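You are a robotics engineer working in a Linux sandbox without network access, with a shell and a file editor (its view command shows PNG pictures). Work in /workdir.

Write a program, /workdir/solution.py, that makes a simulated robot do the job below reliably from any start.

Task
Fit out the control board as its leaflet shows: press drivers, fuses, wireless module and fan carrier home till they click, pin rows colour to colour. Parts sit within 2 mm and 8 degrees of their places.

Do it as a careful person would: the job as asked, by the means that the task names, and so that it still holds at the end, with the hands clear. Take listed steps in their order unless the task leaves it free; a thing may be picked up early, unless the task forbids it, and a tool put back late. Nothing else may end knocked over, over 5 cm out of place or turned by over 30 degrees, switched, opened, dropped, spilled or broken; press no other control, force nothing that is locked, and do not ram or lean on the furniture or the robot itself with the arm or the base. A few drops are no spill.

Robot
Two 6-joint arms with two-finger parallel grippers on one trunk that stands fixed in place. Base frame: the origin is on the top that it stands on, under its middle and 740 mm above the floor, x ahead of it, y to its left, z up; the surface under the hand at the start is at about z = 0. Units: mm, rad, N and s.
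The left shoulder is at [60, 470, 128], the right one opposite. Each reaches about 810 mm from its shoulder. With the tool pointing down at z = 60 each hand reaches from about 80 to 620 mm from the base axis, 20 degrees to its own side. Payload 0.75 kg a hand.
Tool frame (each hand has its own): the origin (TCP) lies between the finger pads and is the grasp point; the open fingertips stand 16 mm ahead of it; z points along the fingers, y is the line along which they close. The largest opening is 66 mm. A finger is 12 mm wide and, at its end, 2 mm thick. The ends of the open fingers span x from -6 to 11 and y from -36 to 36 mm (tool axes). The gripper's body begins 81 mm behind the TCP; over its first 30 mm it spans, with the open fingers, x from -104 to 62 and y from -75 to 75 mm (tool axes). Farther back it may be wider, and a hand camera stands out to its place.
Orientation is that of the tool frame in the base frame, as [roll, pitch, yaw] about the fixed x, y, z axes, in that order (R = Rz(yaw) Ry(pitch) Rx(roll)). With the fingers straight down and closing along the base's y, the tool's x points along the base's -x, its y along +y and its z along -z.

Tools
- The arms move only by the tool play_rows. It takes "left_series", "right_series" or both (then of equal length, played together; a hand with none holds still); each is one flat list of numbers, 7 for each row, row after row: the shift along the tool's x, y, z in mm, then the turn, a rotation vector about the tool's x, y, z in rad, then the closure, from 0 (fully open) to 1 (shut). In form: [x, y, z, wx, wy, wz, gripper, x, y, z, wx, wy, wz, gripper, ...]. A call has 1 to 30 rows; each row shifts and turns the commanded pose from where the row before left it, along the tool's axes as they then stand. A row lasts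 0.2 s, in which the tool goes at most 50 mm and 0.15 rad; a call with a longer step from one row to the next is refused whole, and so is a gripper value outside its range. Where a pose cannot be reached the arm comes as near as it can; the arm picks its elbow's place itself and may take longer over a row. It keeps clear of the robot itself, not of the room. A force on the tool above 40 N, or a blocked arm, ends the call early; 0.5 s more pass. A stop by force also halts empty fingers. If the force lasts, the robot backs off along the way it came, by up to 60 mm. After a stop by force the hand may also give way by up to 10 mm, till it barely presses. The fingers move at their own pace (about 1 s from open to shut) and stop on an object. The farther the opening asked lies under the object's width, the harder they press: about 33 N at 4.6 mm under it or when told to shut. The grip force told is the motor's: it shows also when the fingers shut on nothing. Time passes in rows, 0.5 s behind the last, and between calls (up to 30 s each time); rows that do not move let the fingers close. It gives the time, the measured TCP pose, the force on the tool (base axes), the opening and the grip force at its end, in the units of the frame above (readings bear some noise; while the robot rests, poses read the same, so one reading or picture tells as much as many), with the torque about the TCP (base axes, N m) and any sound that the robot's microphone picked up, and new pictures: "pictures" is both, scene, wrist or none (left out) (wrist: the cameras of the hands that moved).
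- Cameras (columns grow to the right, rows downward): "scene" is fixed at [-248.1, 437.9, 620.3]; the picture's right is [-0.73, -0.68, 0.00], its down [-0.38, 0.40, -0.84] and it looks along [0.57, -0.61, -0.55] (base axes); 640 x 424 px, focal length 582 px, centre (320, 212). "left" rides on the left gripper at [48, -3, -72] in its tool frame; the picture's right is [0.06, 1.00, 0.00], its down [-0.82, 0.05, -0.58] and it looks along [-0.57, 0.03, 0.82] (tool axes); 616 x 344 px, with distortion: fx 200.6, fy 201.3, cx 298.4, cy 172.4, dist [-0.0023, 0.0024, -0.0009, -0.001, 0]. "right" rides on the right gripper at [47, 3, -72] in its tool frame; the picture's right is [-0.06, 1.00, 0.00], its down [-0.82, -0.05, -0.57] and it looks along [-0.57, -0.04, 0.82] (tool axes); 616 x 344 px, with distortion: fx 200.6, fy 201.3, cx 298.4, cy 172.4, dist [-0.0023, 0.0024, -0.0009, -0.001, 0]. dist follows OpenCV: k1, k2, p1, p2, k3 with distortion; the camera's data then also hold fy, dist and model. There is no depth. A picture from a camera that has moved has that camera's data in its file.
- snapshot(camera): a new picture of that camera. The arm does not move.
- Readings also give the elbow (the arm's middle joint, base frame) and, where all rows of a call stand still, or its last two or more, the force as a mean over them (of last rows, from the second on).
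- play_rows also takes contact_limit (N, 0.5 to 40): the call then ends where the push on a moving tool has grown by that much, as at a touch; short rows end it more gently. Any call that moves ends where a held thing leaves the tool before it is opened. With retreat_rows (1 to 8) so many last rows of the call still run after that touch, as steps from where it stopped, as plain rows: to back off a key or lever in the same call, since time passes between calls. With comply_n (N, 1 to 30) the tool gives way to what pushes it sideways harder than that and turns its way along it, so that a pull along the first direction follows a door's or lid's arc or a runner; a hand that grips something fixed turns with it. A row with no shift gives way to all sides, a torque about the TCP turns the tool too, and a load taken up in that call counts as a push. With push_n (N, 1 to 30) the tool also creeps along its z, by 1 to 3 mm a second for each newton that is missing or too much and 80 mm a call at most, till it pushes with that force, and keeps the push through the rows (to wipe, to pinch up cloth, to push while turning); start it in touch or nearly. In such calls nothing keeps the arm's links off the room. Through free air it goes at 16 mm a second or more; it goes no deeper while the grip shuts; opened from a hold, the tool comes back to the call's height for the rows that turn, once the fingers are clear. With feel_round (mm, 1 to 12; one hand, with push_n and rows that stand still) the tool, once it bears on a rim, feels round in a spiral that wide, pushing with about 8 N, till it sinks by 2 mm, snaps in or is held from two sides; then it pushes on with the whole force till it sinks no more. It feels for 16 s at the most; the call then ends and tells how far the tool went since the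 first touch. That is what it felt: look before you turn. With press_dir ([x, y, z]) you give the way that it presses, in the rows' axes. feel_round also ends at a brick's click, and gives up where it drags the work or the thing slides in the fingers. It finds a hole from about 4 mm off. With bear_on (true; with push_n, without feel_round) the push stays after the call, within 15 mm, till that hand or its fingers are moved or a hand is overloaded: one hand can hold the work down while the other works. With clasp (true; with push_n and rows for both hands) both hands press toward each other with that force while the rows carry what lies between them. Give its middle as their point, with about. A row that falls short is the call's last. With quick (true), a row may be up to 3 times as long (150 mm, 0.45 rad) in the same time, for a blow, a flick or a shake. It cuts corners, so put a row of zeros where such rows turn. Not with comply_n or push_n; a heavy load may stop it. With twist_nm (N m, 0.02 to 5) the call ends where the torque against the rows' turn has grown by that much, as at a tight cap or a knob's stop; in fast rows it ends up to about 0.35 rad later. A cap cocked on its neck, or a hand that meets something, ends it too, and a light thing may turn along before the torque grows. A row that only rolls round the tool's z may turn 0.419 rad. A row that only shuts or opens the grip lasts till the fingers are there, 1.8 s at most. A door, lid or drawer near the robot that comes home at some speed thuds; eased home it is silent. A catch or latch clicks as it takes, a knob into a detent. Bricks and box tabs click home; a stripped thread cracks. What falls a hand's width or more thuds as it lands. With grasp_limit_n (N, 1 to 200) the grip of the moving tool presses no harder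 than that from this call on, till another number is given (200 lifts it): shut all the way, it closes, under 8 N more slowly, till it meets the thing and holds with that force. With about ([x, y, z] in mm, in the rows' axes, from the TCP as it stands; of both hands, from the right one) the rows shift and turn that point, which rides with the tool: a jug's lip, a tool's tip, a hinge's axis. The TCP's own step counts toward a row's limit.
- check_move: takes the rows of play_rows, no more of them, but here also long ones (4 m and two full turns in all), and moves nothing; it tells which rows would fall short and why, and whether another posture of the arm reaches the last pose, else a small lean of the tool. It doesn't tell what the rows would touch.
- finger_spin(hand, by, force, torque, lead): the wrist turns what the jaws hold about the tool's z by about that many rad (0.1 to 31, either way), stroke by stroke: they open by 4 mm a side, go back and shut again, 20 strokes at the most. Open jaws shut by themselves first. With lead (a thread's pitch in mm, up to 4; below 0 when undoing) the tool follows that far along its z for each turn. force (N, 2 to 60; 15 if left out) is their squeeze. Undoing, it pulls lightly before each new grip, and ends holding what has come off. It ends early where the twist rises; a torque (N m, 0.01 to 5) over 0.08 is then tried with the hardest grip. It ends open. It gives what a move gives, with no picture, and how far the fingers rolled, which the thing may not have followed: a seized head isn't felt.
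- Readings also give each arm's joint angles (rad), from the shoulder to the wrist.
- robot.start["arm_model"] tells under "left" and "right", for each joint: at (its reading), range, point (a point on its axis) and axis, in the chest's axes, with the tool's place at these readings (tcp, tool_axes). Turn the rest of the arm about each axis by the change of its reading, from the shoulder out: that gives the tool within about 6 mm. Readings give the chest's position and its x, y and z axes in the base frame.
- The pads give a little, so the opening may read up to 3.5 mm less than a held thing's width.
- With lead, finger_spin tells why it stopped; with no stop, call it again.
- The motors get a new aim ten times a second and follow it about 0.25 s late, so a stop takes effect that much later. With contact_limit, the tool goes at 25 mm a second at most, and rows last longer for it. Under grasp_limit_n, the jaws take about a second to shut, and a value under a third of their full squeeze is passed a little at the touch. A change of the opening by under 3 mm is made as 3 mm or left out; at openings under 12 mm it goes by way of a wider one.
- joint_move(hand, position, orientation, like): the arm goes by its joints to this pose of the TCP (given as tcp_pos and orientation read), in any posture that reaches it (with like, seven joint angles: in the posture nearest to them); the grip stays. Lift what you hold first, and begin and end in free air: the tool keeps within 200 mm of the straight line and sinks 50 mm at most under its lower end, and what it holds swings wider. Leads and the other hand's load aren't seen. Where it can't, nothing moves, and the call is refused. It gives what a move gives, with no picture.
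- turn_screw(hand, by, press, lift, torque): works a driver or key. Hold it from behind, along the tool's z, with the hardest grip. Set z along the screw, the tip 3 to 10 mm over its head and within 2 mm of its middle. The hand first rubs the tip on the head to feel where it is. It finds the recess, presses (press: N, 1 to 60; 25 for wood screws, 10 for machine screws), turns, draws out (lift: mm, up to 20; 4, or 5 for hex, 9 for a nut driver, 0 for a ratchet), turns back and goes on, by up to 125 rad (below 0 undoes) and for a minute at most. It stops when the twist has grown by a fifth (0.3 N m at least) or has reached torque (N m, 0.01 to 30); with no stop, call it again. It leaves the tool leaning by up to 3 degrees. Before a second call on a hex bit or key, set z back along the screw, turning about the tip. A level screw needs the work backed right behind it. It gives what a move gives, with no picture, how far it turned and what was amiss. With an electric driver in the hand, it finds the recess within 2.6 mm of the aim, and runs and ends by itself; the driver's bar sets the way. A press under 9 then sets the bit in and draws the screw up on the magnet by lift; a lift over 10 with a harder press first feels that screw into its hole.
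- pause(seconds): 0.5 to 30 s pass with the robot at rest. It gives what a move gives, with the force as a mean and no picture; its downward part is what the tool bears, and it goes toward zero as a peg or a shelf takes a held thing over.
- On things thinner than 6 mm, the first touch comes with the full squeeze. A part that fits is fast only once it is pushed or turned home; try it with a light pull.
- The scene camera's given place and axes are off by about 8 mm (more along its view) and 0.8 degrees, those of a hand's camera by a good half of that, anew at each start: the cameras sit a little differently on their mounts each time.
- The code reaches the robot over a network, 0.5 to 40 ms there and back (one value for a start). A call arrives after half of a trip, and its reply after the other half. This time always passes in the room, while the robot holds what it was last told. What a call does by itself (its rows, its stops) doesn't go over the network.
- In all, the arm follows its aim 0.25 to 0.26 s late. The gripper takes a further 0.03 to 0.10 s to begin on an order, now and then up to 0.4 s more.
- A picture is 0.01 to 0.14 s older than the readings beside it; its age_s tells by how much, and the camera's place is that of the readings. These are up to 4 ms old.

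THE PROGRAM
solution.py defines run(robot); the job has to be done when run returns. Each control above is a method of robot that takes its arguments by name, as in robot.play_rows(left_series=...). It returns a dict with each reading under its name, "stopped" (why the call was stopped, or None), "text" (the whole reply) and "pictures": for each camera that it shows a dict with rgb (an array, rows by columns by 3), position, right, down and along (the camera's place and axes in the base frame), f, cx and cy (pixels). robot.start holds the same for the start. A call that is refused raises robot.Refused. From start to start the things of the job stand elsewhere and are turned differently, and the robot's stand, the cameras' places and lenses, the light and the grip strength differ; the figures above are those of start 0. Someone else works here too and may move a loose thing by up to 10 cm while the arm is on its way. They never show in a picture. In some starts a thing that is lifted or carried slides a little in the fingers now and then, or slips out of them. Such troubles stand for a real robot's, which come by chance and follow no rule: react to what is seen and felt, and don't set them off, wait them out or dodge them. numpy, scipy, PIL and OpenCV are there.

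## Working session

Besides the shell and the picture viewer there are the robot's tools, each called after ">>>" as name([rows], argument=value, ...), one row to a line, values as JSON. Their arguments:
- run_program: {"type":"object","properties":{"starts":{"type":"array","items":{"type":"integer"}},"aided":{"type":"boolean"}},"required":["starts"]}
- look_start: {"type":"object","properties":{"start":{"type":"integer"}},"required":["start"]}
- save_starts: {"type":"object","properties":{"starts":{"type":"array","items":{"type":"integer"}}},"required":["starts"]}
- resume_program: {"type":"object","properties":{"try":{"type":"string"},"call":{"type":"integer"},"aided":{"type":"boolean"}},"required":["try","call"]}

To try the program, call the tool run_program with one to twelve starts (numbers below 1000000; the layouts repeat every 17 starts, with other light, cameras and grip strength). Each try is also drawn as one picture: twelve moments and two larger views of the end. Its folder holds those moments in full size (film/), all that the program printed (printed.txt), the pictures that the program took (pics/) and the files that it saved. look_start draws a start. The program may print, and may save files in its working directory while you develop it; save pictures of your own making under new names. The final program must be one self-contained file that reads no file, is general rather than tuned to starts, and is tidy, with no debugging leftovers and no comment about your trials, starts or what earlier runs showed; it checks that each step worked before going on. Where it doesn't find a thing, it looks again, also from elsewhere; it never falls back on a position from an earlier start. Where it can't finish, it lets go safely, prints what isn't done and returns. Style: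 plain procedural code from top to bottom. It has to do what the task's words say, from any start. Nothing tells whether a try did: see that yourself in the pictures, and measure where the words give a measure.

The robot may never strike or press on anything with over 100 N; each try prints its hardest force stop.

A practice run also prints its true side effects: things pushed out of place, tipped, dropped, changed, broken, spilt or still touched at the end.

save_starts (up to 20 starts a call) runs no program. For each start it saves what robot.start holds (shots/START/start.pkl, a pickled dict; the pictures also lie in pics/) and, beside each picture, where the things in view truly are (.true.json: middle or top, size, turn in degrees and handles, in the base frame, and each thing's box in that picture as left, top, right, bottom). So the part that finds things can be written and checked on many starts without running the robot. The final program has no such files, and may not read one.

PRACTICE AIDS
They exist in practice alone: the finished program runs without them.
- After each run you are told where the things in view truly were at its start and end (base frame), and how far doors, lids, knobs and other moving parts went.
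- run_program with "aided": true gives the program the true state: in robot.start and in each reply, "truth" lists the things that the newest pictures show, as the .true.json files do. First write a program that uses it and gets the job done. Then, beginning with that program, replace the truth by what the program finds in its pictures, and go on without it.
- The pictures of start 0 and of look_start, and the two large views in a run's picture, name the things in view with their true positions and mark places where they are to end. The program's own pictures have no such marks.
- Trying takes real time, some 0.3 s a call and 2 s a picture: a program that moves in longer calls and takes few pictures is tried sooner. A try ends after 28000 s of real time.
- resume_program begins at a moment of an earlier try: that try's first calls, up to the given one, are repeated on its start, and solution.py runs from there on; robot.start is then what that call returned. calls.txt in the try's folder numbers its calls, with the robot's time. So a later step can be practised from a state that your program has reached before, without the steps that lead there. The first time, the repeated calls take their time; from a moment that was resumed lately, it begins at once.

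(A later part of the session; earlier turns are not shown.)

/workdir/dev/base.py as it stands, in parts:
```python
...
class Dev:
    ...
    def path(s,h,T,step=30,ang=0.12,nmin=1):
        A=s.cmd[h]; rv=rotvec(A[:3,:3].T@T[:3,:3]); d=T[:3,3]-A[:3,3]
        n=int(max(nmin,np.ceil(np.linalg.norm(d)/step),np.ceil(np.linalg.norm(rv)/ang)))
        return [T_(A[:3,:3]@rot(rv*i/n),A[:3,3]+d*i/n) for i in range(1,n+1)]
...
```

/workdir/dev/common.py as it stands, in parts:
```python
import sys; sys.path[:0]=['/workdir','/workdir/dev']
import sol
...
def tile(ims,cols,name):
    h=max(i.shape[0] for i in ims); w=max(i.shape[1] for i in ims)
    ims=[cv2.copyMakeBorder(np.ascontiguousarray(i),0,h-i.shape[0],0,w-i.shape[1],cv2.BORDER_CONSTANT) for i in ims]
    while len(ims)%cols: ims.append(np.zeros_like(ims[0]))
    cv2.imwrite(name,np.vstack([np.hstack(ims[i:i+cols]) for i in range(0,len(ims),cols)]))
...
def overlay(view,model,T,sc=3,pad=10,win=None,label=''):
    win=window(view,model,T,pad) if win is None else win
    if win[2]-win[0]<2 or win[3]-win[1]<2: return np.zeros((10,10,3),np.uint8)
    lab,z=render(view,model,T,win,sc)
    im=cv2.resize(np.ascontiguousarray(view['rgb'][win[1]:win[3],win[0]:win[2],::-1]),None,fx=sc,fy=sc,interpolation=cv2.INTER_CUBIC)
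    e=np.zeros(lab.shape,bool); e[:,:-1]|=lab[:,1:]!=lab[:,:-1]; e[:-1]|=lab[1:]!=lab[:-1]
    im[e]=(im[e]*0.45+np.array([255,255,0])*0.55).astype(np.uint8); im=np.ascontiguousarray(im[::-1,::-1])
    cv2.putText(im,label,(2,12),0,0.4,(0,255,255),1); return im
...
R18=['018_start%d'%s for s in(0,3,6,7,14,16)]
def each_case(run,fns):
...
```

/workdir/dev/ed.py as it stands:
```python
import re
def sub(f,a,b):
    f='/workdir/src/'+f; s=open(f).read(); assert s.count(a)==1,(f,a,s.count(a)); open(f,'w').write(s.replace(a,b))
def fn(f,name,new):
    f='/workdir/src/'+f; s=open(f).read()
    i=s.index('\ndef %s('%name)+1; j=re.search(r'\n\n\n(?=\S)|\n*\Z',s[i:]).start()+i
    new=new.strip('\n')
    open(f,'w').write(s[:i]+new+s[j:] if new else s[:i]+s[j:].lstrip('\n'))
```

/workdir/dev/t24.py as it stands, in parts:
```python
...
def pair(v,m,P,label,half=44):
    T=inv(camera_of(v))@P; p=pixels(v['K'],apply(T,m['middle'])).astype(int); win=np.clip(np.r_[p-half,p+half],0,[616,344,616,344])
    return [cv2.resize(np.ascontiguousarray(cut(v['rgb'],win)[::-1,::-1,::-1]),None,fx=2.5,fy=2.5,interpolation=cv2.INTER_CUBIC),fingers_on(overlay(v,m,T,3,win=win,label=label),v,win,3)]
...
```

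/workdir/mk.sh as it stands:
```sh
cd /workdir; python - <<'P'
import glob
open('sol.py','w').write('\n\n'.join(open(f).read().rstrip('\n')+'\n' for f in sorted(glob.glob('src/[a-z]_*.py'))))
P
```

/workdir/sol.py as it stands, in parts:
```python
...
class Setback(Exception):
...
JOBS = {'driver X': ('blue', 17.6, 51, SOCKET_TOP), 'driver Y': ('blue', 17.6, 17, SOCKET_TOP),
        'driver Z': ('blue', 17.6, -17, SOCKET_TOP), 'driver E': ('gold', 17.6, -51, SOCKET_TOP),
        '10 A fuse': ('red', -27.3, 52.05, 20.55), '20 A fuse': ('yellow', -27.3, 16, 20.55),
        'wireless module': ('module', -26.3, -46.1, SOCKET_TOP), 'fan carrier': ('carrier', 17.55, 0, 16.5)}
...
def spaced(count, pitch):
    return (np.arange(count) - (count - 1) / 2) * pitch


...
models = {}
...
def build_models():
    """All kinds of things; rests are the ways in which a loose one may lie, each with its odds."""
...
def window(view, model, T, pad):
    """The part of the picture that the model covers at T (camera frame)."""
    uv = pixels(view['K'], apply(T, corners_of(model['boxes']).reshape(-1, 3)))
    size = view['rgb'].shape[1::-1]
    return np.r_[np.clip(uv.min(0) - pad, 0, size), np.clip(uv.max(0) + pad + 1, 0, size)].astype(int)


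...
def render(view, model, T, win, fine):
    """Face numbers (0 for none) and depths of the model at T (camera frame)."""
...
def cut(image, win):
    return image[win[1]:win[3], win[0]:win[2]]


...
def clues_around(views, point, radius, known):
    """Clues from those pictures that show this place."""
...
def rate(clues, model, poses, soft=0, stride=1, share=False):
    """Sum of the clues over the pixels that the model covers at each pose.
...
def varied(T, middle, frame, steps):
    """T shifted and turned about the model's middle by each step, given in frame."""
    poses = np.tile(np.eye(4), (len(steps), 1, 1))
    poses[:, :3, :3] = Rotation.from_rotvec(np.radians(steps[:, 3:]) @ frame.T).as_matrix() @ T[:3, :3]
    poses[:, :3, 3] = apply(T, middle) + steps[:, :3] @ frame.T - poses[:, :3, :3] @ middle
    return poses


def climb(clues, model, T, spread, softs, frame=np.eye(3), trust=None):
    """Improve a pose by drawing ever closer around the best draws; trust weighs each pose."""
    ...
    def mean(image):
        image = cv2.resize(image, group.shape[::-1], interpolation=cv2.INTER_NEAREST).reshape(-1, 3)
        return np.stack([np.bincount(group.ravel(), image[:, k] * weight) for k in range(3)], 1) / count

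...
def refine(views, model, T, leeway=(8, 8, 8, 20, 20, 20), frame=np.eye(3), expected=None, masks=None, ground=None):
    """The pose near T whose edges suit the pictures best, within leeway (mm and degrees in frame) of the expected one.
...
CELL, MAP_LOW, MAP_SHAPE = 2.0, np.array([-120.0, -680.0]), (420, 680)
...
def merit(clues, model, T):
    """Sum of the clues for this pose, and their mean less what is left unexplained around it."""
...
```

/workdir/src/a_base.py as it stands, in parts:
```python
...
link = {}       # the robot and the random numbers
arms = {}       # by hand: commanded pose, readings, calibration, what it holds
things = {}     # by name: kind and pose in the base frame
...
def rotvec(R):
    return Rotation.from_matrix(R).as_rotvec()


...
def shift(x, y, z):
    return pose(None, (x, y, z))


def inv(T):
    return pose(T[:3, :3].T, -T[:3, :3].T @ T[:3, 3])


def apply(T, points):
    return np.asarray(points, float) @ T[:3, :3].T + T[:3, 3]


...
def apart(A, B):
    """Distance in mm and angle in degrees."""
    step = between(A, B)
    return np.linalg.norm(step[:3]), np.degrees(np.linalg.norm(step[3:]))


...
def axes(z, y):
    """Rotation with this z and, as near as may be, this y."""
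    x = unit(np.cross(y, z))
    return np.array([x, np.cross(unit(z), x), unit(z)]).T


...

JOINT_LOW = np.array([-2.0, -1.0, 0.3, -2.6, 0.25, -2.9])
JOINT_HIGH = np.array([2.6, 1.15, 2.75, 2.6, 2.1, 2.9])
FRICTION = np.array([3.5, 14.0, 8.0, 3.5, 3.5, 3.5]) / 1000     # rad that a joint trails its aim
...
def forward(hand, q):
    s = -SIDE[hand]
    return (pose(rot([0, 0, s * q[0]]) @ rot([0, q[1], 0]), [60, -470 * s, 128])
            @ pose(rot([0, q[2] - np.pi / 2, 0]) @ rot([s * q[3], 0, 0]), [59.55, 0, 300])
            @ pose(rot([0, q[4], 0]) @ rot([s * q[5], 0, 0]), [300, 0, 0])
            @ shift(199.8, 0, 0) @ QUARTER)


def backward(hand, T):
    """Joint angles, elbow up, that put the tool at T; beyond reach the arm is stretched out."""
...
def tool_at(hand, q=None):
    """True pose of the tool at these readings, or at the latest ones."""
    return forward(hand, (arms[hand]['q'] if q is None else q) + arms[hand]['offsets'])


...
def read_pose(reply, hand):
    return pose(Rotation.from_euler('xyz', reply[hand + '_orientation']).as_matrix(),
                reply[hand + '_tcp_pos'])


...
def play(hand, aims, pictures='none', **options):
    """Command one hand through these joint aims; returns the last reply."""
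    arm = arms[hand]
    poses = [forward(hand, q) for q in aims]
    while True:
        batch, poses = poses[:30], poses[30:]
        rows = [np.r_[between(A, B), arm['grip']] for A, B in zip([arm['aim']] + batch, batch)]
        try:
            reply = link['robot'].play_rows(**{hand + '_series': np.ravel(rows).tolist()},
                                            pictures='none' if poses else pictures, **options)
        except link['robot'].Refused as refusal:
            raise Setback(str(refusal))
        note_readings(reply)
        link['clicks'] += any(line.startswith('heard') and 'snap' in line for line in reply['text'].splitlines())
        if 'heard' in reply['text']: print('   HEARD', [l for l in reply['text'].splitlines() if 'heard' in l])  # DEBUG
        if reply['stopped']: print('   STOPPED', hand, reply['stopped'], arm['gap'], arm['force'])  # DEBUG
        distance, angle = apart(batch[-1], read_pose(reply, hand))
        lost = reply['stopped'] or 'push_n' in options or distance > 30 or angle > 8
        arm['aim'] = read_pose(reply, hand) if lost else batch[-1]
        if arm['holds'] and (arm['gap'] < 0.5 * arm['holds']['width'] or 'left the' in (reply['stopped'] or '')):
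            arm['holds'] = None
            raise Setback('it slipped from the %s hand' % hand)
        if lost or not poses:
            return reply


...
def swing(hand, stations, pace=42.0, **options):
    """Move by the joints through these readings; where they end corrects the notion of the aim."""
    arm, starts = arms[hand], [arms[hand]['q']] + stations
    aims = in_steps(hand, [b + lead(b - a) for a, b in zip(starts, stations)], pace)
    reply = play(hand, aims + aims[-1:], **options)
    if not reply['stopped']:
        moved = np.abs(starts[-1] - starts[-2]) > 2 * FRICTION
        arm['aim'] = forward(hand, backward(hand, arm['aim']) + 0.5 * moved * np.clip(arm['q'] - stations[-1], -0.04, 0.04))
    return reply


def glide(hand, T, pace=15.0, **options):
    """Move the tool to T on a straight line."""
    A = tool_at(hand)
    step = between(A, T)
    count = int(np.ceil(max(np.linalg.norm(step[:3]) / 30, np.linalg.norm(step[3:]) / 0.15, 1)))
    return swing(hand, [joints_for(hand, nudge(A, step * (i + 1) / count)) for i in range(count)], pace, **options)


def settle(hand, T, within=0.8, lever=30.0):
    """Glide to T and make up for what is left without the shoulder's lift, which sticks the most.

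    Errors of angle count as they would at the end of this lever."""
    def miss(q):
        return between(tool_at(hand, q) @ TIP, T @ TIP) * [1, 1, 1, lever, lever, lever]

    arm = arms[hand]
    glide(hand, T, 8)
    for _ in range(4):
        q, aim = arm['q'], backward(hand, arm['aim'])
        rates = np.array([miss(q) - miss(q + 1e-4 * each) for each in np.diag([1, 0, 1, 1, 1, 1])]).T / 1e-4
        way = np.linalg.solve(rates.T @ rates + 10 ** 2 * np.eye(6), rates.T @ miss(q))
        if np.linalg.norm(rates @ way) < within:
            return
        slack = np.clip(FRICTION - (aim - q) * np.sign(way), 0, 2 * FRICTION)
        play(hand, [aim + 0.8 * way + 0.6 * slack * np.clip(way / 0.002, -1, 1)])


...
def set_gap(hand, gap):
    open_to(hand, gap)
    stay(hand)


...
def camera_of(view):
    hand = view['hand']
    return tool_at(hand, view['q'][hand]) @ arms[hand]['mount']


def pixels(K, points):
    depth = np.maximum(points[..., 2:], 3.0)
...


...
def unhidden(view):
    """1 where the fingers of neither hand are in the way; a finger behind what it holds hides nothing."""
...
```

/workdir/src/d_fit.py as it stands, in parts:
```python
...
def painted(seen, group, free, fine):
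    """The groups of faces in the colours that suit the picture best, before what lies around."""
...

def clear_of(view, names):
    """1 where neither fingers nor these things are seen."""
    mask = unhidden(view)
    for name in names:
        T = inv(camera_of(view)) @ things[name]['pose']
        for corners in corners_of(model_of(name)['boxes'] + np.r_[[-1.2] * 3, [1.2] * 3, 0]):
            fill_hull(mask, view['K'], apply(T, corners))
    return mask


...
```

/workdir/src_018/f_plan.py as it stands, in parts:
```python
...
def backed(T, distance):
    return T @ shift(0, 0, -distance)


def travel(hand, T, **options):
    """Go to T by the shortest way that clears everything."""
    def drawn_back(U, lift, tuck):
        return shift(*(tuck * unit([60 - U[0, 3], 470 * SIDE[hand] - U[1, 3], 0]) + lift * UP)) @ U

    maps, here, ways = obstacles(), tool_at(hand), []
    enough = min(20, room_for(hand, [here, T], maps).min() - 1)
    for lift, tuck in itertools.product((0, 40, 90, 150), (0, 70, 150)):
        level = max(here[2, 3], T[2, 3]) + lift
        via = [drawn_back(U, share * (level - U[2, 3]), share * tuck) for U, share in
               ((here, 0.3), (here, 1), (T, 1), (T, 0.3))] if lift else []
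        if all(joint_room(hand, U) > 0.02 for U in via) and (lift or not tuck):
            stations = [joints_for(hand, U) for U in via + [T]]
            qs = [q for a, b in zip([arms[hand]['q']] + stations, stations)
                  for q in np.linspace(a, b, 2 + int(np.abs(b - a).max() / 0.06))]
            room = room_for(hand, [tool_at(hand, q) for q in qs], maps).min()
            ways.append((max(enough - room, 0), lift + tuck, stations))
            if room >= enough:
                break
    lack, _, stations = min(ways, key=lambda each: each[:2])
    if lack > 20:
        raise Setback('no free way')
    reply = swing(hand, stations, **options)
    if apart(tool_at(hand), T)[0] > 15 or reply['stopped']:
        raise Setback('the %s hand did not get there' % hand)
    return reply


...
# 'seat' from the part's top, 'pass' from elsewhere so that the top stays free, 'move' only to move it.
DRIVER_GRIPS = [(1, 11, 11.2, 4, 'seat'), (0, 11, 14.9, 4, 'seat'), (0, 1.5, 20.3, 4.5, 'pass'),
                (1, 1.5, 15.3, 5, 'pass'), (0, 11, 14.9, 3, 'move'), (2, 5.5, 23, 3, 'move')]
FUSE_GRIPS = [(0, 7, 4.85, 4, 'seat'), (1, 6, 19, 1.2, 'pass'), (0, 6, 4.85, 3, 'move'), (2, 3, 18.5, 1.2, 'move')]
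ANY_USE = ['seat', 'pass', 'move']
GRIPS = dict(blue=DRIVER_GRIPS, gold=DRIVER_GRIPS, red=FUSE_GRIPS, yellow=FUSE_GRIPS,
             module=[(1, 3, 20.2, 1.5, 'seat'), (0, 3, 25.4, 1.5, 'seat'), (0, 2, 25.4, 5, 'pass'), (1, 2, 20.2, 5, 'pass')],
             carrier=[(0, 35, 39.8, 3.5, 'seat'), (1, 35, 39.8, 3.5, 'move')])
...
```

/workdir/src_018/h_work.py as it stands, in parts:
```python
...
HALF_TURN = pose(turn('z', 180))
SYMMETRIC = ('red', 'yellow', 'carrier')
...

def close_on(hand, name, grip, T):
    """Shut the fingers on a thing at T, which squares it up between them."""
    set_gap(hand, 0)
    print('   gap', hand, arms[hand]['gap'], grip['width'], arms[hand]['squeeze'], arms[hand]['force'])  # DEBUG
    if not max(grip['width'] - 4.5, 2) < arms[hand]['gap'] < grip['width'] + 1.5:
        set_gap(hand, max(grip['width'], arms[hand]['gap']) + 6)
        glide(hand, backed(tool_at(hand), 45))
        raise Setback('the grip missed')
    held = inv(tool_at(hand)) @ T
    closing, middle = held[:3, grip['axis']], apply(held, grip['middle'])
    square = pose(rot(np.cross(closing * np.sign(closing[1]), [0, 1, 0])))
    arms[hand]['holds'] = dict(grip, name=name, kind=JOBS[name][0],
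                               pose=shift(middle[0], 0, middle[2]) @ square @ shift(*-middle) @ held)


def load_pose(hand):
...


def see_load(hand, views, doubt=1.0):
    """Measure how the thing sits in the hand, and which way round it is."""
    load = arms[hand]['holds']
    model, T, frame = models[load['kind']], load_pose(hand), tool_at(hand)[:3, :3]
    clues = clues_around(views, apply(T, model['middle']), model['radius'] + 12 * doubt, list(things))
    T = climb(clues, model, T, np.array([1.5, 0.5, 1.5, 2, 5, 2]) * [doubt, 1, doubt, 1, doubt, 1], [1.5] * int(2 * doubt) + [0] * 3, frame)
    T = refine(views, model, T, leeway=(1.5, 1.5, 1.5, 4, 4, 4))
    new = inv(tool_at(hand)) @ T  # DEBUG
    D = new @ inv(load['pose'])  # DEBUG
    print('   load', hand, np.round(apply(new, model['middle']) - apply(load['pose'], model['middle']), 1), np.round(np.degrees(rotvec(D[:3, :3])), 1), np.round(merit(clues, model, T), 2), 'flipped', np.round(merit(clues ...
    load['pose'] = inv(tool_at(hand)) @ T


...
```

```bash
cd /workdir; cat > /tmp/e1.py <<'P'
import sys; sys.path.insert(0,'/workdir/dev')
from ed import *
# ---- base
sub('a_base.py','JOINT_LOW = np.array([-2.0, -1.0, 0.3,','JOINT_LOW = np.array([-2.0, -1.0, 0.38,')
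sub('a_base.py','''        distance, angle = apart(batch[-1], read_pose(reply, hand))
        lost = reply['stopped'] or 'push_n' in options or distance > 30 or angle > 8
        arm['aim'] = read_pose(reply, hand) if lost else batch[-1]
''','''        arm['aim'] = read_pose(reply, hand) if reply['stopped'] or 'push_n' in options else batch[-1]
''')
sub('a_base.py',"        if lost or not poses:\n","        if reply['stopped'] or not poses:\n")
sub('a_base.py','''        moved = np.abs(starts[-1] - starts[-2]) > 2 * FRICTION
        arm['aim'] = forward(hand, backward(hand, arm['aim']) + 0.5 * moved * np.clip(arm['q'] - stations[-1], -0.04, 0.04))
''','''        miss, moved = arm['q'] - stations[-1], np.abs(starts[-1] - starts[-2]) > 2 * FRICTION
        arm['aim'] = forward(hand, backward(hand, arm['aim']) + miss - (1 - 0.5 * moved) * np.clip(miss, -0.03, 0.03))
''')
sub('a_base.py','''        if np.linalg.norm(rates @ way) < within:
            return
''','''        length = np.linalg.norm(rates @ way)
        if length < within:
            return
        way *= min(3 / length, 1)
''')
sub('f_plan.py','''    reply = swing(hand, stations, **options)
''','''    reply = swing(hand, stations, **options)
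    if apart(tool_at(hand), T)[0] > 8 and not reply['stopped']:
        reply = swing(hand, stations[-1:], **options)
''')
sub('f_plan.py',"DRIVER_GRIPS = [(1, 11, 11.2, 4, 'seat'), (0, 11, 14.9, 4, 'seat'),","DRIVER_GRIPS = [(1, 11, 11.2, 3, 'seat'), (0, 11, 14.9, 3, 'seat'),")
sub('f_plan.py',"FUSE_GRIPS = [(0, 7, 4.85, 4, 'seat'),","FUSE_GRIPS = [(0, 7, 4.85, 3, 'seat'),")
sub('f_plan.py',"(0, 2, 25.4, 5, 'pass'), (1, 2, 20.2, 5, 'pass')],","(0, 2, 25.4, 5, 'pass'), (1, 2, 20.2, 5, 'pass'),\n                     (1, 6.5, 13.6, 1.3, 'move')],")
# ---- work
fn('h_work.py','close_on','''
def squared(held, grip):
    """This pose in the hand with the gripped faces flat on the fingers."""
    closing, middle = held[:3, grip['axis']], apply(held, grip['middle'])
    square = Rotation.align_vectors([[0, np.sign(closing[1]), 0]], [closing])[0].as_matrix()
    return pose(square, middle * [1, 0, 1]) @ shift(*-middle) @ held


def close_on(hand, name, grip, T):
    """Shut the fingers on a thing at T; tells whether they hold it as meant, and else backs off."""
    set_gap(hand, 0)
    gap = arms[hand]['gap']
    print('   gap', hand, arms[hand]['gap'], grip['width'], arms[hand]['squeeze'], arms[hand]['force'])  # DEBUG
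    if (2.5 if grip['use'] == 'move' else max(grip['width'] - 4, 2.5)) < gap < grip['width'] + 1.5:
        arms[hand]['holds'] = dict(grip, name=name, kind=JOBS[name][0], width=min(grip['width'], gap + 2),
                                   pose=squared(inv(tool_at(hand)) @ T, grip))
    else:
        set_gap(hand, max(grip['width'], gap) + 8)
        glide(hand, backed(tool_at(hand), 45))
    return bool(arms[hand]['holds'])
''')
fn('h_work.py','see_load','''
def slid(clues, model, T, frame, turns):
    """The pose that suits the clues best, of those to which a thing at T may slide between the fingers."""
    angle = 75 / model['radius']
    steps = np.array(list(itertools.product(spaced(11, 1.4), [0], spaced(11, 1.4), [0], spaced(turns, angle), [0])))
    poses = varied(T, model['middle'], frame, steps)
    scores = rate(clues, model, poses, 0.7, 2)
    unlikely = np.linalg.norm(steps / [7, 1, 7, 1, 6 * angle, 1], axis=1)
    return poses[(scores - 0.12 * abs(scores.max()) * unlikely).argmax()]


def see_load(hand, views):
    """Measure how the thing sits in the hand and which way round it is; the hand's own picture comes last."""
    load, tool = arms[hand]['holds'], tool_at(hand)
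    model, T, frame = models[load['kind']], tool @ squared(load['pose'], load), tool[:3, :3]
    clues = [clues_around([view], apply(T, model['middle']), model['radius'] + 18, list(things)) for view in views]
    found = slid(clues[0], model, T, frame, 17)
    if len(views) > 1:
        found = refine(views[:1], model, found, (3, 0.4, 3, 1, 6, 1), frame)
        if apart(T, found)[1] < 8:
            found[:3, 3] += (apply(T, model['middle']) - apply(found, model['middle'])) / 2
        T = refine(views[1:], model, slid(clues[1], model, found, frame, 1), (1, 0.4, 1.5, 1, 1, 1), frame, found)
    else:
        T = refine(views, model, found, (1.2, 0.4, 1.2, 1, 4, 1), frame, T if apart(T, found)[1] < 8 else found)
    clues = sum(clues, [])
    (own, quality), (turned, _) = merit(clues, model, T), merit(clues, model, T @ HALF_TURN)
    new = inv(tool_at(hand)) @ T  # DEBUG
    D = new @ inv(load['pose'])  # DEBUG
    print('   load', hand, np.round(apply(new, model['middle']) - apply(load['pose'], model['middle']), 1), np.round(np.degrees(rotvec(D[:3, :3])), 1), 'q %.2f own %.0f flipped %+.0f' % (quality, own, turned - own), 'gap', arms[hand]['gap'])  # DEBUG
    link['seen'] = quality, own, turned  # DEBUG
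    load['pose'] = inv(tool) @ (T @ HALF_TURN if turned > own + 30 and load['kind'] not in SYMMETRIC else T)
''')
P
python /tmp/e1.py; sh mk.sh
cat > dev/t27.py <<'P'
from common import *
import io,contextlib
build_models(); H=pickle.load(open('handovers.pkl','rb')); E=[]
link.update(random=np.random.default_rng(0),clutter=np.zeros(MAP_SHAPE,np.float32))
def setup(c): arms.update(copy.deepcopy(c['arms'])); things.clear(); things.update(copy.deepcopy(c['things']))
for h in H:
    m=models[JOBS[h['name']][0]]; mid=m['middle']
    e=lambda P:np.r_[apply(P,mid)-apply(h['true'],mid),np.degrees(rotvec((P@inv(h['true']))[:3,:3]))]
    with contextlib.redirect_stdout(io.StringIO()):
        c,a=h['loads'][0]; setup(c); see_load('left',a[1]); own=arms['left']['holds']['pose']; s0=link['seen']
        c,a=h['loads'][2]; setup(c); arms['left']['holds']['pose']=own; T=load_pose('left'); views=a[1][1:]
        for k in(1,2):
            C=camera_of(views[k-1]); fr=axes(apply(T,mid)-C[:3,3],C[:3,0])
            cl=clues_around(views[k-1:k],apply(T,mid),m['radius']+18,list(things))
            if k==1: T=climb(cl,m,T,[3,3,.01,.01,.01,.01],[1.5,1.5,1.5,0,0],fr)
            T=refine(views[k-1:k],m,T,(3,3,0.7,1.5,1.5,1.5),fr,load_pose('left'))
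        setup(h['close']); P1=inv(tool_at('right'))@T
        c,a=h['rel'][0]; setup(c); ld=arms['right']['holds']; ld['pose']=squared(P1,ld); see_load('right',a[1]); P2=ld['pose']
    E.append(np.r_[e(P1),e(P2)])
    print(h['run'][9:],h['n'],h['name'][:9],'L q%.2f %+.0f'%(s0[0],s0[2]-s0[1]),e(P1).round(1),'after',e(P2).round(1),'q%.2f %+.0f'%(link['seen'][0],link['seen'][2]-link['seen'][1]))
E=np.array(E); ok=np.abs(E).max(1)<7; print(E[ok].mean(0),'\n',E[ok].std(0))
P
cd dev; python t27.py
```

```text
0 36 driver X L q0.59 -215 [ 0.2  0.3 -1.4  0.7 -0.9 -0. ] after [ 0.7 -0.3 -0.3  0.6 -0.3 -0.4] q0.32 -148
0 68 driver Y L q0.61 -222 [ 0.9 -1.7 -1.4  0.4  0.4  1.5] after [ 0.5 -0.5 -0.4 -0.9  0.1  0.4] q0.37 -187
0 219 driver Z L q0.59 -187 [ 1.9 -0.5 -0.3 -0.5 -0.1  2.2] after [ 1.1 -0.8 -0.1 -0.4 -0.5  0.2] q0.38 -172
0 267 driver E L q0.61 -169 [ 1.1 -0.7  1.3 -2.8 -1.2  0. ] after [ 1.  -0.5  1.2 -0.2 -1.1 -0.3] q0.24 -147
0 295 10 A fuse L q0.73 -24 [ 0.3 -0.2  1.  -2.5 -2.9 -1.8] after [-0.1 -0.8  0.2 -2.2 -2.5 -0.7] q0.36 -12
0 340 20 A fuse L q0.44 -18 [ 0.3 -0.3 -0.9 -5.5 -3.4 -1.3] after [ 0.5 -0.5 -0.  -2.1 -2.4 -0.5] q0.29 -4
3 70 driver X L q0.53 -128 [-0.4  0.4  1.5  1.1 -0.1 -0.5] after [-0.1 -0.2  1.2  0.6 -0.2 -0.1] q0.34 -110
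3 121 driver Y L q0.54 -120 [ 0.1  0.5  2.8  2.5 -0.2  2.2] after [-0.2  0.3  1.8  3.4 -0.5  1.4] q0.35 -127
3 152 driver Z L q0.56 -98 [-0.4 -0.   1.2 -0.8 -1.8  0. ] after [ 0.2 -0.4  1.2 -0.9 -1.9 -0. ] q0.35 -114
3 182 driver E L q0.50 -113 [-0.4 -0.8 -1.4  0.5 -2.5 -1.4] after [-0.7  0.3 -0.6  0.9 -1.9  0.3] q0.30 -163
3 248 10 A fuse L q0.61 -5 [ 1.   0.7  0.7 -3.  -2.2 -2.5] after [ 0.3  0.1  0.7 -0.1 -2.4  0.3] q0.53 -11
3 462 20 A fuse L q0.42 -3 [-0.4  0.7  1.  -6.3 -1.9 -0.7] after [-0.8 -0.4  1.9 -5.1 -1.1 -0.4] q-0.13 +9
6 36 driver X L q0.61 -106 [-0.1  0.8  1.4  0.  -0.7 -0.5] after [ 0.   0.2  1.1  0.1 -0.4 -0.6] q0.32 -132
6 81 driver Y L q0.58 -137 [ 0.3  0.7  0.6  1.  -0.  -0.1] after [ 0.4  0.5  0.6  2.5 -1.1 -0.1] q0.36 -193
6 114 driver Z L q0.30 -218 [ 0.3 -1.2 -0.6 -1.2 -1.3 -0.6] after [ 0.8  0.2 -0.1  0.8  0.9  0.5] q0.35 -160
6 146 driver E L q0.21 -158 [-0.6  0.4  1.1  0.  -1.  -0.2] after [ 0.5  0.   1.6  0.7 -0.2  0.2] q0.22 -208
6 223 10 A fuse L q0.62 +7 [ 3.1 -0.  -0.8  1.9 -1.7  1.5] after [ 1.  -0.  -0.2 -1.3 -1.5 -0.8] q0.54 -4
6 253 20 A fuse L q0.44 -3 [ 0.9 -0.5  0.8 -4.  -2.3  0.6] after [ 0.3 -0.3  0.7 -2.5 -3.  -1.6] q0.27 -3
7 40 driver X L q0.63 -92 [-0.6  0.8  0.3  0.6 -0.4  0.2] after [-0.4 -0.4  1.2 -1.7  0.2 -1. ] q0.38 -132
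7 86 driver Y L q0.65 -129 [-1.  -1.  -2.9 -0.3 -0.9  0.3] after [-1.7  0.1 -1.9 -0.7 -0.  -0.3] q0.39 -94
7 133 driver Z L q0.66 -15 [ 0.6 -8.6 -9.6  4.3  3.8  1.2] after [ 0.9 -8.5 -9.2  4.8  4.2 -0.5] q0.33 -52
7 215 driver E L q0.67 -85 [-0.7  0.1  0.4  1.6 -0.2 -1.3] after [-0.8 -0.   1.1  1.1  1.   0.8] q0.35 -142
7 307 10 A fuse L q0.68 -14 [-0.3  0.8 -0.4 -1.9 -0.4 -1.3] after [-0.3  0.3  0.8  1.1 -1.  -0.2] q0.66 -16
7 341 20 A fuse L q0.56 +5 [ 1.4  1.6  0.4 -1.9 -2.4  3.4] after [-0.2  0.1  0.5 -0.6 -2.2 -0.4] q0.41 -17
14 194 driver Y L q0.61 -128 [ 0.1 -1.  -0.9  0.6 -2.  -0.1] after [ 0.6 -0.4 -0.3 -0.4 -1.4 -0.1] q0.33 -126
14 229 driver Z L q0.64 -151 [ 0.1 -1.3 -0.2 -3.1  0.   0.6] after [ 0.5 -0.2 -0.1 -0.3  0.2 -0.6] q0.33 -130
14 291 10 A fuse L q0.63 +22 [ 0.9  0.7 -0.4  3.9 -1.4 -0.5] after [ 0.2 -0.3 -0.1 -1.3 -1.4 -1.3] q0.38 +13
14 319 20 A fuse L q0.33 +6 [ 0.4 -1.  -0.9  1.2 -2.8 -0.7] after [ 0.2 -0.4 -1.1 -2.  -1.9 -0.6] q0.23 +4
16 39 driver X L q0.54 -126 [ 0.2  0.9 -0.6 -2.  -1.  -0.3] after [ 0.4 -0.1  0.  -0.5 -0.8 -0.1] q0.25 -73
16 74 driver Y L q0.57 -106 [-0.4  1.  -0.5 -0.7  0.3  0.6] after [-0.4  0.3 -0.4  0.8  0.5  0.7] q0.29 -139
16 121 driver Z L q0.22 -175 [ 1.8  1.9 -3.8 16.6  0.9  2.4] after [ 0.4 -0.1 -1.1 -0.8 -0.6  0.4] q0.28 -60
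16 154 driver E L q0.36 -185 [ 1.1 -0.3  0.  -0.7 -1.  -0.1] after [ 0.2  0.2  0.4 -0.1 -0.6  0. ] q0.25 -181
16 185 10 A fuse L q0.52 -3 [ 1.8  0.8 -0.1  3.4 -3.6  0.4] after [ 1.   0.5 -0.1  3.3 -4.4  0.4] q0.57 +3
16 215 20 A fuse L q0.53 -6 [ 1.9 -0.2  0.6  0.2 -2.6  2. ] after [ 1.  -0.2  0.5 -1.2 -1.9 -0.1] q0.39 +0
[ 0.41  0.01  0.04 -0.55 -1.32  0.05  0.17 -0.12  0.35 -0.27 -1.06 -0.15] 
 [0.9  0.8  1.11 2.29 1.1  1.25 0.63 0.34 0.84 1.66 1.18 0.6 ]
```

```bash
cd /workdir/dev; cat > t28.py <<'P'
from t24 import *
build_models(); H=pickle.load(open('handovers.pkl','rb')); ims=[]
link.update(random=np.random.default_rng(0),clutter=np.zeros(MAP_SHAPE,np.float32))
def setup(c): arms.update(copy.deepcopy(c['arms'])); things.clear(); things.update(copy.deepcopy(c['things']))
for h in H:
    if (h['run'][9:],h['n']) not in (('16',121),('6',114),('6',146),('14',319)): continue
    m=models[JOBS[h['name']][0]]
    c,a=h['loads'][0]; setup(c); v=a[1][0]; P0=load_pose('left'); see_load('left',a[1])
    ims+=pair(v,m,P0,'prior')+pair(v,m,load_pose('left'),'new')[1:]
tile(ims,6,'/workdir/v/a.png')
P
python t28.py
```

```text
   load left [-0.6  0.2 -0.4] [ 0.2 -2.3 -0.5] q 0.30 own 776 flipped -218 gap 19.0
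   load left [-0.1  0.1  0.1] [-0.  -0.2  0. ] q 0.21 own 731 flipped -158 gap 19.0
   load left [-0.6  0.1 -0.7] [-0.4 -2.9  0.8] q 0.33 own 370 flipped +6 gap 17.8
   load left [-5.4  0.2  2.3] [  0.3 -20.8  -0.1] q 0.22 own 605 flipped -175 gap 19.2
```

View /workdir/v/a.png

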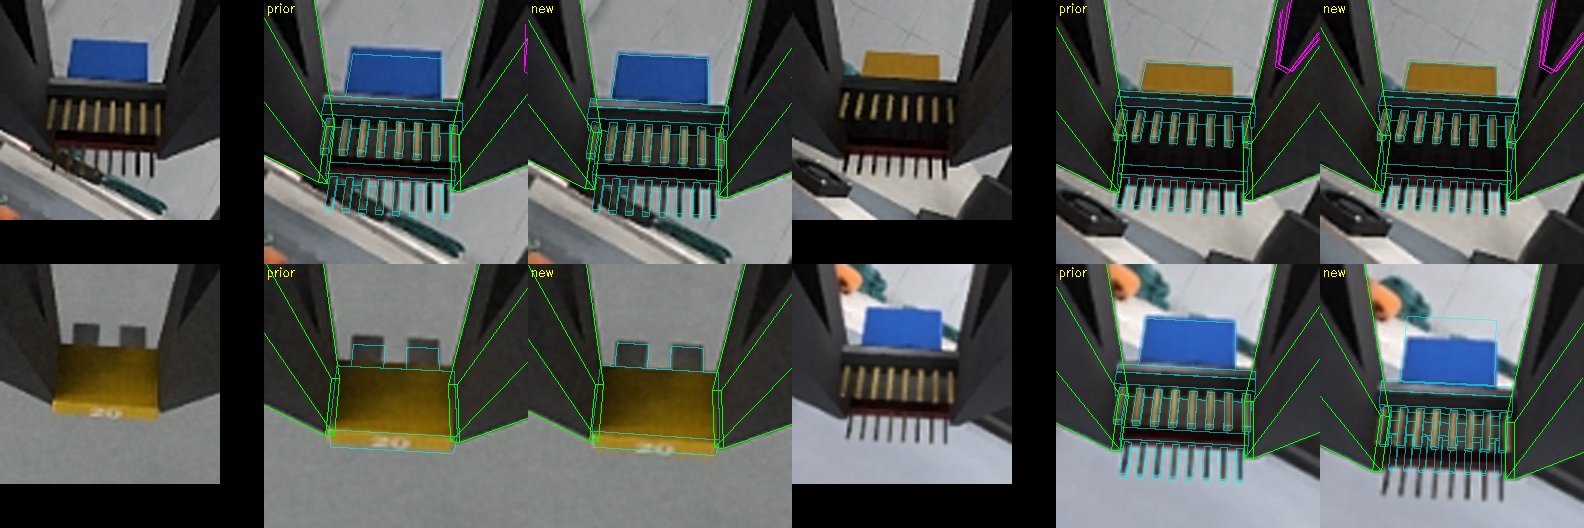

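```bash
cd /workdir; cat > /tmp/e2.py <<'P'
import sys; sys.path.insert(0,'/workdir/dev')
from ed import *
sub('d_fit.py','def clear_of(view, names):','''def mismatch(view, model, poses):
    """How badly the model, in the colours that suit it best, draws the picture at each pose."""
    poses = inv(camera_of(view)) @ np.array(poses)
    wins = np.array([window(view, model, T, 5) for T in poses])
    win = np.r_[wins[:, :2].min(0), wins[:, 2:].max(0)]
    seen, free = cut(view['rgb'], win).astype(np.float32), cut(unhidden(view), win).astype(np.float32)
    misses = [seen - painted(seen, model['group'][render(view, model, T, win, 2)[0]], free, 2) for T in poses]
    return np.array([(np.log1p((miss * miss).sum(2) / 300) * free).sum() for miss in misses])


def clear_of(view, names):''')
P
python /tmp/e2.py; sh mk.sh
cat > dev/t29.py <<'P'
from t24 import *
ims=[]
for run in R18:
  for c,args,L in each_case(run,['see_load']):
    hand,views=args[:2]
    if len(views)>2 or hand=='left' and len(views)>1: continue
    ld=arms[hand]['holds']; m=models[ld['kind']]; tool=tool_at(hand); T=tool@squared(ld['pose'],ld); fr=tool[:3,:3]; v=views[0]
    if ld['kind']=='carrier': continue
    cl=clues_around([v],apply(T,m['middle']),m['radius']+18,list(things))
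    lee=(1.5,.4,1.5,1,4,1) if v['hand']==hand else (3,.4,3,1,5,1)
    cands=[T]
    for a in(-30,-15,0,15,30):
        U=varied(T,m['middle'],fr,np.array([[0,0,0,0,a,0.]]))[0]; cands.append(slid(cl,m,U,fr,3))
    cands=[refine([v],m,U,lee,fr) for U in cands]
    mm=mismatch(v,m,cands); me=np.array([merit(cl,m,U)[0] for U in cands])
    pit=[np.degrees(rotvec(U[:3,:3]@T[:3,:3].T))@fr[:,1] for U in cands]
    b=mm.argmin(); far=[i for i in range(6) if abs(pit[i]-pit[b])>10]
    print(run[9:],c['n'],ld['kind'][0],hand[0],v['hand'][0],'prior %.0f %.0f best %.0f %.0f other %.0f'%(pit[0],mm[0],pit[b],mm[b],min(mm[far]) if far else 0),'merit-best %.0f'%pit[me.argmax()], '***' if abs(pit[b])>7 else '')
    if abs(pit[b])>7: ims+=[pair(v,m,cands[0],f"{run[9:]} {c['n']} prior")[1],pair(v,m,cands[b],'best')[1]]
tile(ims,6,'/workdir/v/a.png')
P
cd dev; python t29.py
```

```text
0 29 b l l prior -0 1647 best -0 1647 other 2954 merit-best 3 
0 40 b r l prior 1 1374 best 1 1047 other 1991 merit-best 1 
0 61 b l l prior -2 1831 best -2 1831 other 2920 merit-best 1 
0 72 b r l prior 0 909 best 0 909 other 2002 merit-best 0 
0 97 b l l prior 0 1762 best 0 1762 other 2886 merit-best -5 
0 139 b l l prior -0 2283 best -0 2283 other 4104 merit-best 2 
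0 146 b r l prior -1 2818 best -16 2175 other 2182 merit-best -16 ***
0 161 b r l prior 17 1137 best 16 1113 other 1677 merit-best 17 ***
0 214 b l l prior -1 1746 best -1 1725 other 2967 merit-best 8 
0 223 b r l prior 1 923 best 1 901 other 1873 merit-best 1 
0 264 g l l prior -4 1767 best -4 1767 other 2951 merit-best 5 
0 271 g r l prior 3 1586 best 0 895 other 1825 merit-best 0 
0 292 r l l prior 0 1255 best 5 1236 other 1324 merit-best 5 
0 299 r r l prior -0 218 best -0 217 other 311 merit-best -0 
0 312 r r l prior -2 220 best -2 220 other 314 merit-best -2 
0 335 y l l prior 3 1881 best 8 1603 other 2757 merit-best 8 ***
0 344 y r l prior 0 405 best 0 373 other 942 merit-best 0 
3 31 b l l prior 2 1093 best 4 963 other 2050 merit-best 2 
3 67 b l l prior -2 1027 best -2 1027 other 1732 merit-best 1 
3 74 b r l prior 1 821 best 1 497 other 1269 merit-best 1 
3 116 b l l prior -2 1237 best -2 1237 other 2359 merit-best 3 
3 125 b r l prior -1 1428 best 0 1189 other 1727 merit-best -0 
3 149 b l l prior -1 943 best -1 943 other 1791 merit-best -5 
3 156 b r l prior 1 791 best 1 462 other 1344 merit-best 1 
3 175 g l l prior -5 1398 best -6 1209 other 1690 merit-best 37 
3 186 g r l prior 0 414 best -0 331 other 1202 merit-best -0 
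3 207 r l l prior 1 1126 best 10 1111 other 1127 merit-best 10 ***
3 244 r l l prior 3 1279 best 11 1110 other 1609 merit-best 11 ***
3 252 r r l prior -0 177 best -1 158 other 781 merit-best -0 
3 457 y l l prior 1 1134 best 1 1134 other 1382 merit-best 4 
3 466 y r l prior -1 761 best -1 761 other 1159 merit-best 3 
3 476 y r l prior 13 228 best 13 190 other 409 merit-best 13 ***
6 33 b l l prior 4 2187 best 6 1740 other 2476 merit-best 10 
6 40 b r l prior 1 1447 best 0 1211 other 1616 merit-best 0 
6 75 b l l prior 2 2068 best 4 1918 other 2497 merit-best 7 
6 85 b r l prior 1 1249 best 1 961 other 1488 merit-best 1 
6 107 b l l prior -2 3356 best -4 3335 other 4115 merit-best -4 
6 118 b r l prior 1 2892 best 1 2892 other 3734 merit-best -2 
6 140 g l l prior -0 2302 best -0 2302 other 3280 merit-best -0 
6 150 g r l prior -5 4146 best 1 3301 other 4026 merit-best 1 
6 217 r l l prior 4 1267 best 13 1031 other 1542 merit-best 17 ***
6 227 r r l prior 2 812 best 1 348 other 1007 merit-best 1 
6 248 y l l prior 1 967 best 4 958 other 1094 merit-best 9 
6 257 y r l prior 1 267 best 1 257 other 657 merit-best 1 
7 33 b l l prior -2 1579 best -2 1579 other 2199 merit-best -2 
7 44 b r l prior 1 1965 best 1 1965 other 2722 merit-best 1 
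7 79 b l l prior 0 1533 best 0 1533 other 2251 merit-best 2 
7 90 b r l prior 1 1461 best 1 1461 other 2419 merit-best 1 
7 129 b l l prior 2 2516 best 2 2516 other 2853 merit-best 17 
7 137 b r l prior 0 2386 best 0 2121 other 2692 merit-best 0 
7 172 g l l prior 1 1431 best 1 1431 other 2008 merit-best 6 
7 209 g l l prior 1 1572 best 1 1572 other 2027 merit-best 1 
7 219 g r l prior 2 750 best 1 717 other 1371 merit-best 2 
7 301 r l l prior 4 1425 best 12 1217 other 1646 merit-best 12 ***
7 311 r r l prior 0 649 best 0 395 other 993 merit-best 0 
7 334 y l l prior 0 1242 best 0 1242 other 1335 merit-best 9 
7 345 y r l prior 3 856 best 3 608 other 1312 merit-best 3 
14 50 b l l prior 2 1757 best 4 1552 other 1924 merit-best 14 
14 57 b r l prior 0 1136 best 0 1067 other 1341 merit-best -0 
14 153 b l l prior 0 1701 best 0 1701 other 2609 merit-best 5 
14 190 b l l prior 1 1827 best 3 1694 other 2261 merit-best 6 
14 198 b r l prior 0 1247 best 1 1192 other 1558 merit-best 0 
14 222 b l l prior 3 1394 best 3 1394 other 1999 merit-best -1 
14 233 b r l prior 0 852 best 0 852 other 1402 merit-best 0 
14 284 r l l prior 3 1210 best 6 1035 other 1089 merit-best 16 
14 295 r r l prior 0 293 best -0 222 other 483 merit-best 0 
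14 316 y l l prior -3 1221 best -3 1221 other 1258 merit-best 2 
14 323 y r l prior 0 303 best 0 276 other 791 merit-best 1 
16 32 b l l prior 0 1901 best 0 1901 other 2875 merit-best 4 
16 43 b r l prior 1 1541 best 1 1509 other 2191 merit-best 1 
16 67 b l l prior 1 1855 best 2 1812 other 3235 merit-best 9 
16 78 b r l prior 1 1328 best 1 1175 other 1961 merit-best 1 
16 114 b l l prior -1 2374 best -1 2374 other 3990 merit-best -1 
16 125 b r l prior 3 2474 best -0 1629 other 2633 merit-best -0 
16 149 g l l prior 0 2696 best 0 2696 other 3802 merit-best 0 
16 158 g r l prior 0 1850 best 0 1850 other 2600 merit-best 6 
16 182 r l l prior -0 1720 best -0 1720 other 2282 merit-best -8 
16 189 r r l prior 1 2016 best -0 1526 other 2257 merit-best -1 
16 212 y l l prior 4 1685 best 7 1477 other 1574 merit-best 15 
16 219 y r l prior -0 804 best 2 375 other 1072 merit-best 2 
```

```bash
cd /workdir; cat > /tmp/e3.py <<'P'
import sys; sys.path.insert(0,'/workdir/dev')
from ed import *
fn('h_work.py','slid','''
def slid(view, model, T, frame, leeway, swings):
    """The pose in this picture of a thing that was at T and may have slid, or swung so far, between the fingers."""
    clues, poses = clues_around([view], apply(T, model['middle']), model['radius'] + 18, list(things)), []
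    for angle in swings:
        steps = np.array(list(itertools.product(spaced(11, 1.4), [0], spaced(11, 1.4), [0], [angle], [0])))
        tried = varied(T, model['middle'], frame, steps)
        scores = rate(clues, model, tried, 0.7, 2)
        best = tried[(scores - 0.015 * abs(scores.max()) * np.hypot(steps[:, 0], steps[:, 2])).argmax()]
        poses.append(refine([view], model, best, leeway, frame, best if angle else T))
    poses.append(refine([view], model, T, leeway, frame))
    return poses[(mismatch(view, model, poses) * [1.3 if apart(T, U)[1] > 6 else 1 for U in poses]).argmin()]
''')
fn('h_work.py','see_load','''
def see_load(hand, own, side=None):
    """Measure how the thing sits in the hand and which way round it is, by the hand's own camera and the other."""
    load, tool = arms[hand]['holds'], tool_at(hand)
    model, T, frame = models[load['kind']], tool @ squared(load['pose'], load), tool[:3, :3]
    swings = spaced(5, 225 / model['radius'])
    if side:
        found = slid(side, model, T, frame, (3, 0.4, 3, 1, 5, 1), swings)
        back = (apply(T, model['middle']) - apply(found, model['middle'])) / 2 * (apart(T, found)[1] < 8)
        T = slid(own, model, shift(*back) @ found, frame, (1, 0.4, 1.5, 1, 1, 1), [0])
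        seen = merit_both_ways(side, model, found) + merit_both_ways(own, model, T)
    else:
        T = slid(own, model, T, frame, (1.2, 0.4, 1.2, 1, 3, 1), swings)
        seen = merit_both_ways(own, model, T)
    new = inv(tool_at(hand)) @ T  # DEBUG
    D = new @ inv(load['pose'])  # DEBUG
    print('   load', hand, np.round(apply(new, model['middle']) - apply(load['pose'], model['middle']), 1), np.round(np.degrees(rotvec(D[:3, :3])), 1), 'own %.0f flipped %+.0f' % (seen[0], seen[1] - seen[0]), 'gap', arms[hand]['gap'])  # DEBUG
    link['seen'] = 0, seen[0], seen[1]  # DEBUG
    load['pose'] = inv(tool) @ (T @ HALF_TURN if seen[1] > seen[0] + 20 and load['kind'] not in SYMMETRIC else T)
''')
sub('h_work.py','def see_load(','''def merit_both_ways(view, model, T):
    clues = clues_around([view], apply(T, model['middle']), model['radius'] + 12, list(things))
    return rate(clues, model, np.array([T, T @ HALF_TURN]))


def see_load(''')
P
python /tmp/e3.py; sh mk.sh; cd dev; sed -i "s/see_load('left',a\[1\])/see_load('left',a[1][0])/; s/see_load('right',a\[1\])/see_load('right',a[1][1],a[1][0])/" t27.py; time python t27.py
```

```text
0 36 driver X L q0.00 -216 [ 0.1  0.  -1.4  0.9 -1.  -0.4] after [ 0.7 -0.3 -0.2  0.6 -0.4 -0.6] q0.00 -154
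0 68 driver Y L q0.00 -212 [ 0.9 -1.7 -1.4  0.9  0.5  2. ] after [ 0.6 -0.4 -0.4 -0.8  0.1  0.3] q0.00 -195
0 219 driver Z L q0.00 -187 [ 1.9 -0.4 -0.3 -0.   0.4  1.8] after [ 1.1 -0.8 -0.  -0.3 -0.5  0.2] q0.00 -160
0 267 driver E L q0.00 -169 [ 1.1 -0.7  1.3 -2.2 -1.   0.1] after [ 1.  -0.5  1.2 -0.1 -1.1 -0.3] q0.00 -226
0 295 10 A fuse L q0.00 -24 [ 0.2 -0.   0.9 -2.7 -3.1 -1.7] after [-0.1 -0.8  0.2 -2.1 -2.6 -0.7] q0.00 -12
0 340 20 A fuse L q0.00 +14 [-0.2 -2.2 -1.2 18.  -2.7  1.9] after [ 0.5 -0.5  0.1 -2.2 -2.4 -0.4] q0.00 -9
3 70 driver X L q0.00 -120 [-0.5  0.3  1.6  0.9 -0.1 -0.4] after [-0.1 -0.1  1.2  1.2 -0.9  0.2] q0.00 -184
3 121 driver Y L q0.00 -114 [ 0.2  0.7  2.7  4.  -0.4  1.3] after [-0.1  0.4  1.6  3.9 -0.3  1.6] q0.00 -151
3 152 driver Z L q0.00 -98 [-0.4 -0.1  1.2 -0.8 -1.7  0.1] after [ 0.2 -0.4  1.2 -1.  -1.9  0.1] q0.00 -171
3 182 driver E L q0.00 -110 [-0.4 -0.7 -1.5  1.9 -2.6 -0.9] after [-0.7  0.3 -0.7  0.5 -2.5  0.5] q0.00 -175
3 248 10 A fuse L q0.00 -4 [ 0.5  0.7  0.6 -3.8 -2.3 -3. ] after [ 0.3  0.1  0.8 -0.1 -2.4  0.3] q0.00 -11
3 462 20 A fuse L q0.00 -6 [-1.   0.8  1.  -6.8 -2.5 -1.2] after [-0.4 -0.8  1.2 -4.1 -3.8 -2.6] q0.00 +9
6 36 driver X L q0.00 -149 [-0.4  0.7  1.7 -3.3 -1.  -1.4] after [ 0.   0.2  1.1  0.9 -0.2 -0.2] q0.00 -138
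6 81 driver Y L q0.00 -135 [ 0.3  0.7  0.6  0.3 -0.3 -0.4] after [ 0.4  0.5  0.5  2.7 -0.3 -0. ] q0.00 -229
6 114 driver Z L q0.00 -204 [ 0.1 -1.2 -0.6 -1.7 -1.6 -0.7] after [0.8 0.2 0.  0.9 1.1 0.3] q0.00 -121
6 146 driver E L q0.00 -158 [-0.6  0.4  1.1  0.  -1.  -0.3] after [ 0.5  0.   1.5  0.7 -0.6  0.1] q0.00 -265
6 223 10 A fuse L q0.00 -0 [ 0.   0.2 -0.8 -7.8 -2.6 -0.7] after [ 0.7 -0.1  0.5 -1.3 -1.3 -0.7] q0.00 -5
6 253 20 A fuse L q0.00 -3 [ 0.8 -0.5  0.7 -4.  -2.3  0.5] after [ 0.4 -0.3  0.6 -2.6 -3.5 -1.8] q0.00 +6
7 40 driver X L q0.00 -88 [-0.6  0.8  0.3  0.9 -0.5  0.3] after [-0.4 -0.5  1.1 -1.7  0.1 -0.6] q0.00 -118
7 86 driver Y L q0.00 -126 [-0.9 -1.1 -2.9 -0.5 -0.9  0.2] after [-1.3  0.1 -3.  -0.  -0.5 -0.1] q0.00 -91
7 133 driver Z L q0.00 +3 [ 0.5 -8.5 -9.7  3.8  3.5  1.1] after [ 0.9 -8.6 -9.2  4.8  4.3 -0.5] q0.00 -65
7 215 driver E L q0.00 -85 [-0.6 -0.   0.4  1.   0.1 -0.7] after [-0.8 -0.   1.1  1.2  0.7  0.7] q0.00 -141
7 307 10 A fuse L q0.00 -13 [-0.3  0.9 -0.3 -2.9 -0.3 -1.7] after [-0.3  0.3  0.8  1.1 -1.  -0.2] q0.00 -11
7 341 20 A fuse L q0.00 +5 [ 1.2  1.6  0.4 -1.8 -2.5  3.1] after [-0.2  0.1  0.5 -0.5 -2.3 -0.5] q0.00 -20
14 194 driver Y L q0.00 -171 [-0.  -1.3 -1.3 -3.8 -1.7  0.4] after [ 0.5 -0.4 -0.3 -0.3 -1.2 -0.3] q0.00 -99
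14 229 driver Z L q0.00 -155 [ 0.2 -1.4 -0.2 -3.5 -0.1  0.2] after [ 0.3 -0.2  0.2 -0.5  0.1 -0.8] q0.00 -137
14 291 10 A fuse L q0.00 +15 [ 0.1  1.5 -0.4 -5.8 -2.2 -1.8] after [ 0.1 -0.3  0.2 -1.3 -1.7 -1.4] q0.00 +16
14 319 20 A fuse L q0.00 +6 [ 0.3 -1.3 -0.9  2.2 -2.8 -0.9] after [ 0.2 -0.4 -1.  -2.  -1.9 -0.5] q0.00 +2
16 39 driver X L q0.00 -130 [ 0.3  0.9 -0.6 -1.6 -0.7 -0.3] after [ 0.5 -0.1 -0.3  0.2 -0.9  0.2] q0.00 -175
16 74 driver Y L q0.00 -107 [-0.4  1.1 -0.5 -0.8  0.3  0.6] after [-0.4  0.3 -0.4  0.8  0.4  0.7] q0.00 -228
16 121 driver Z L q0.00 -194 [-0.4  1.4  0.5 -1.8 -0.8  0.1] after [-0.1 -0.2  0.  -0.9 -1.   0.5] q0.00 -132
16 154 driver E L q0.00 -184 [ 1.1 -0.3  0.  -0.7 -1.  -0.1] after [ 0.2  0.2  0.6 -0.2 -0.1  0.1] q0.00 -186
16 185 10 A fuse L q0.00 -4 [ 1.8  0.9 -0.1  3.3 -3.6  0.5] after [ 1.   0.5 -0.1  3.3 -4.4  0.5] q0.00 -4
16 215 20 A fuse L q0.00 -15 [ 0.9  0.2  0.3 -6.2 -3.1  1. ] after [ 0.9 -0.2  0.6 -1.2 -2.  -0.1] q0.00 +1
[ 0.19  0.1   0.09 -1.24 -1.29 -0.12  0.15 -0.12  0.32 -0.06 -1.15 -0.14] 
 [0.74 0.91 1.12 2.62 1.14 1.2  0.55 0.36 0.9  1.62 1.31 0.77]
real	0m28.325s
user	0m28.551s
sys	0m0.360s
```

```bash
cd /workdir/dev; cat > t28.py <<'P'
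from t24 import *
build_models(); H=pickle.load(open('handovers.pkl','rb')); ims=[]
link.update(random=np.random.default_rng(0),clutter=np.zeros(MAP_SHAPE,np.float32))
def setup(c): arms.update(copy.deepcopy(c['arms'])); things.clear(); things.update(copy.deepcopy(c['things']))
def zoom(v,m,P,label,half=30,sc=5):
    T=inv(camera_of(v))@P; p=pixels(v['K'],apply(T,m['middle'])).astype(int); win=np.clip(np.r_[p-half,p+half],0,[616,344,616,344])
    return overlay(v,m,T,sc,win=win,label=label)
for h in H:
    if (h['run'][9:],h['n']) not in (('0',340),('6',223),('7',307),('14',291),('16',215)): continue
    m=models[JOBS[h['name']][0]]
    c,a=h['loads'][0]; setup(c); v=a[1][0]; P0=load_pose('left'); fr=tool_at('left')[:3,:3]
    ims+=[zoom(v,m,refine([v],m,P0,(1,.4,1,.1,.1,.1),fr),'prior')]
    c,a=h['rel'][0]; setup(c); v=a[1][0]; ims+=[zoom(v,m,refine([v],m,load_pose('right'),(3,3,3,1,3,1)),'side')]
ims=ims[::2]+ims[1::2]
tile(ims,5,'/workdir/v/a.png')
P
python t28.py
```

```text
(no output)
```

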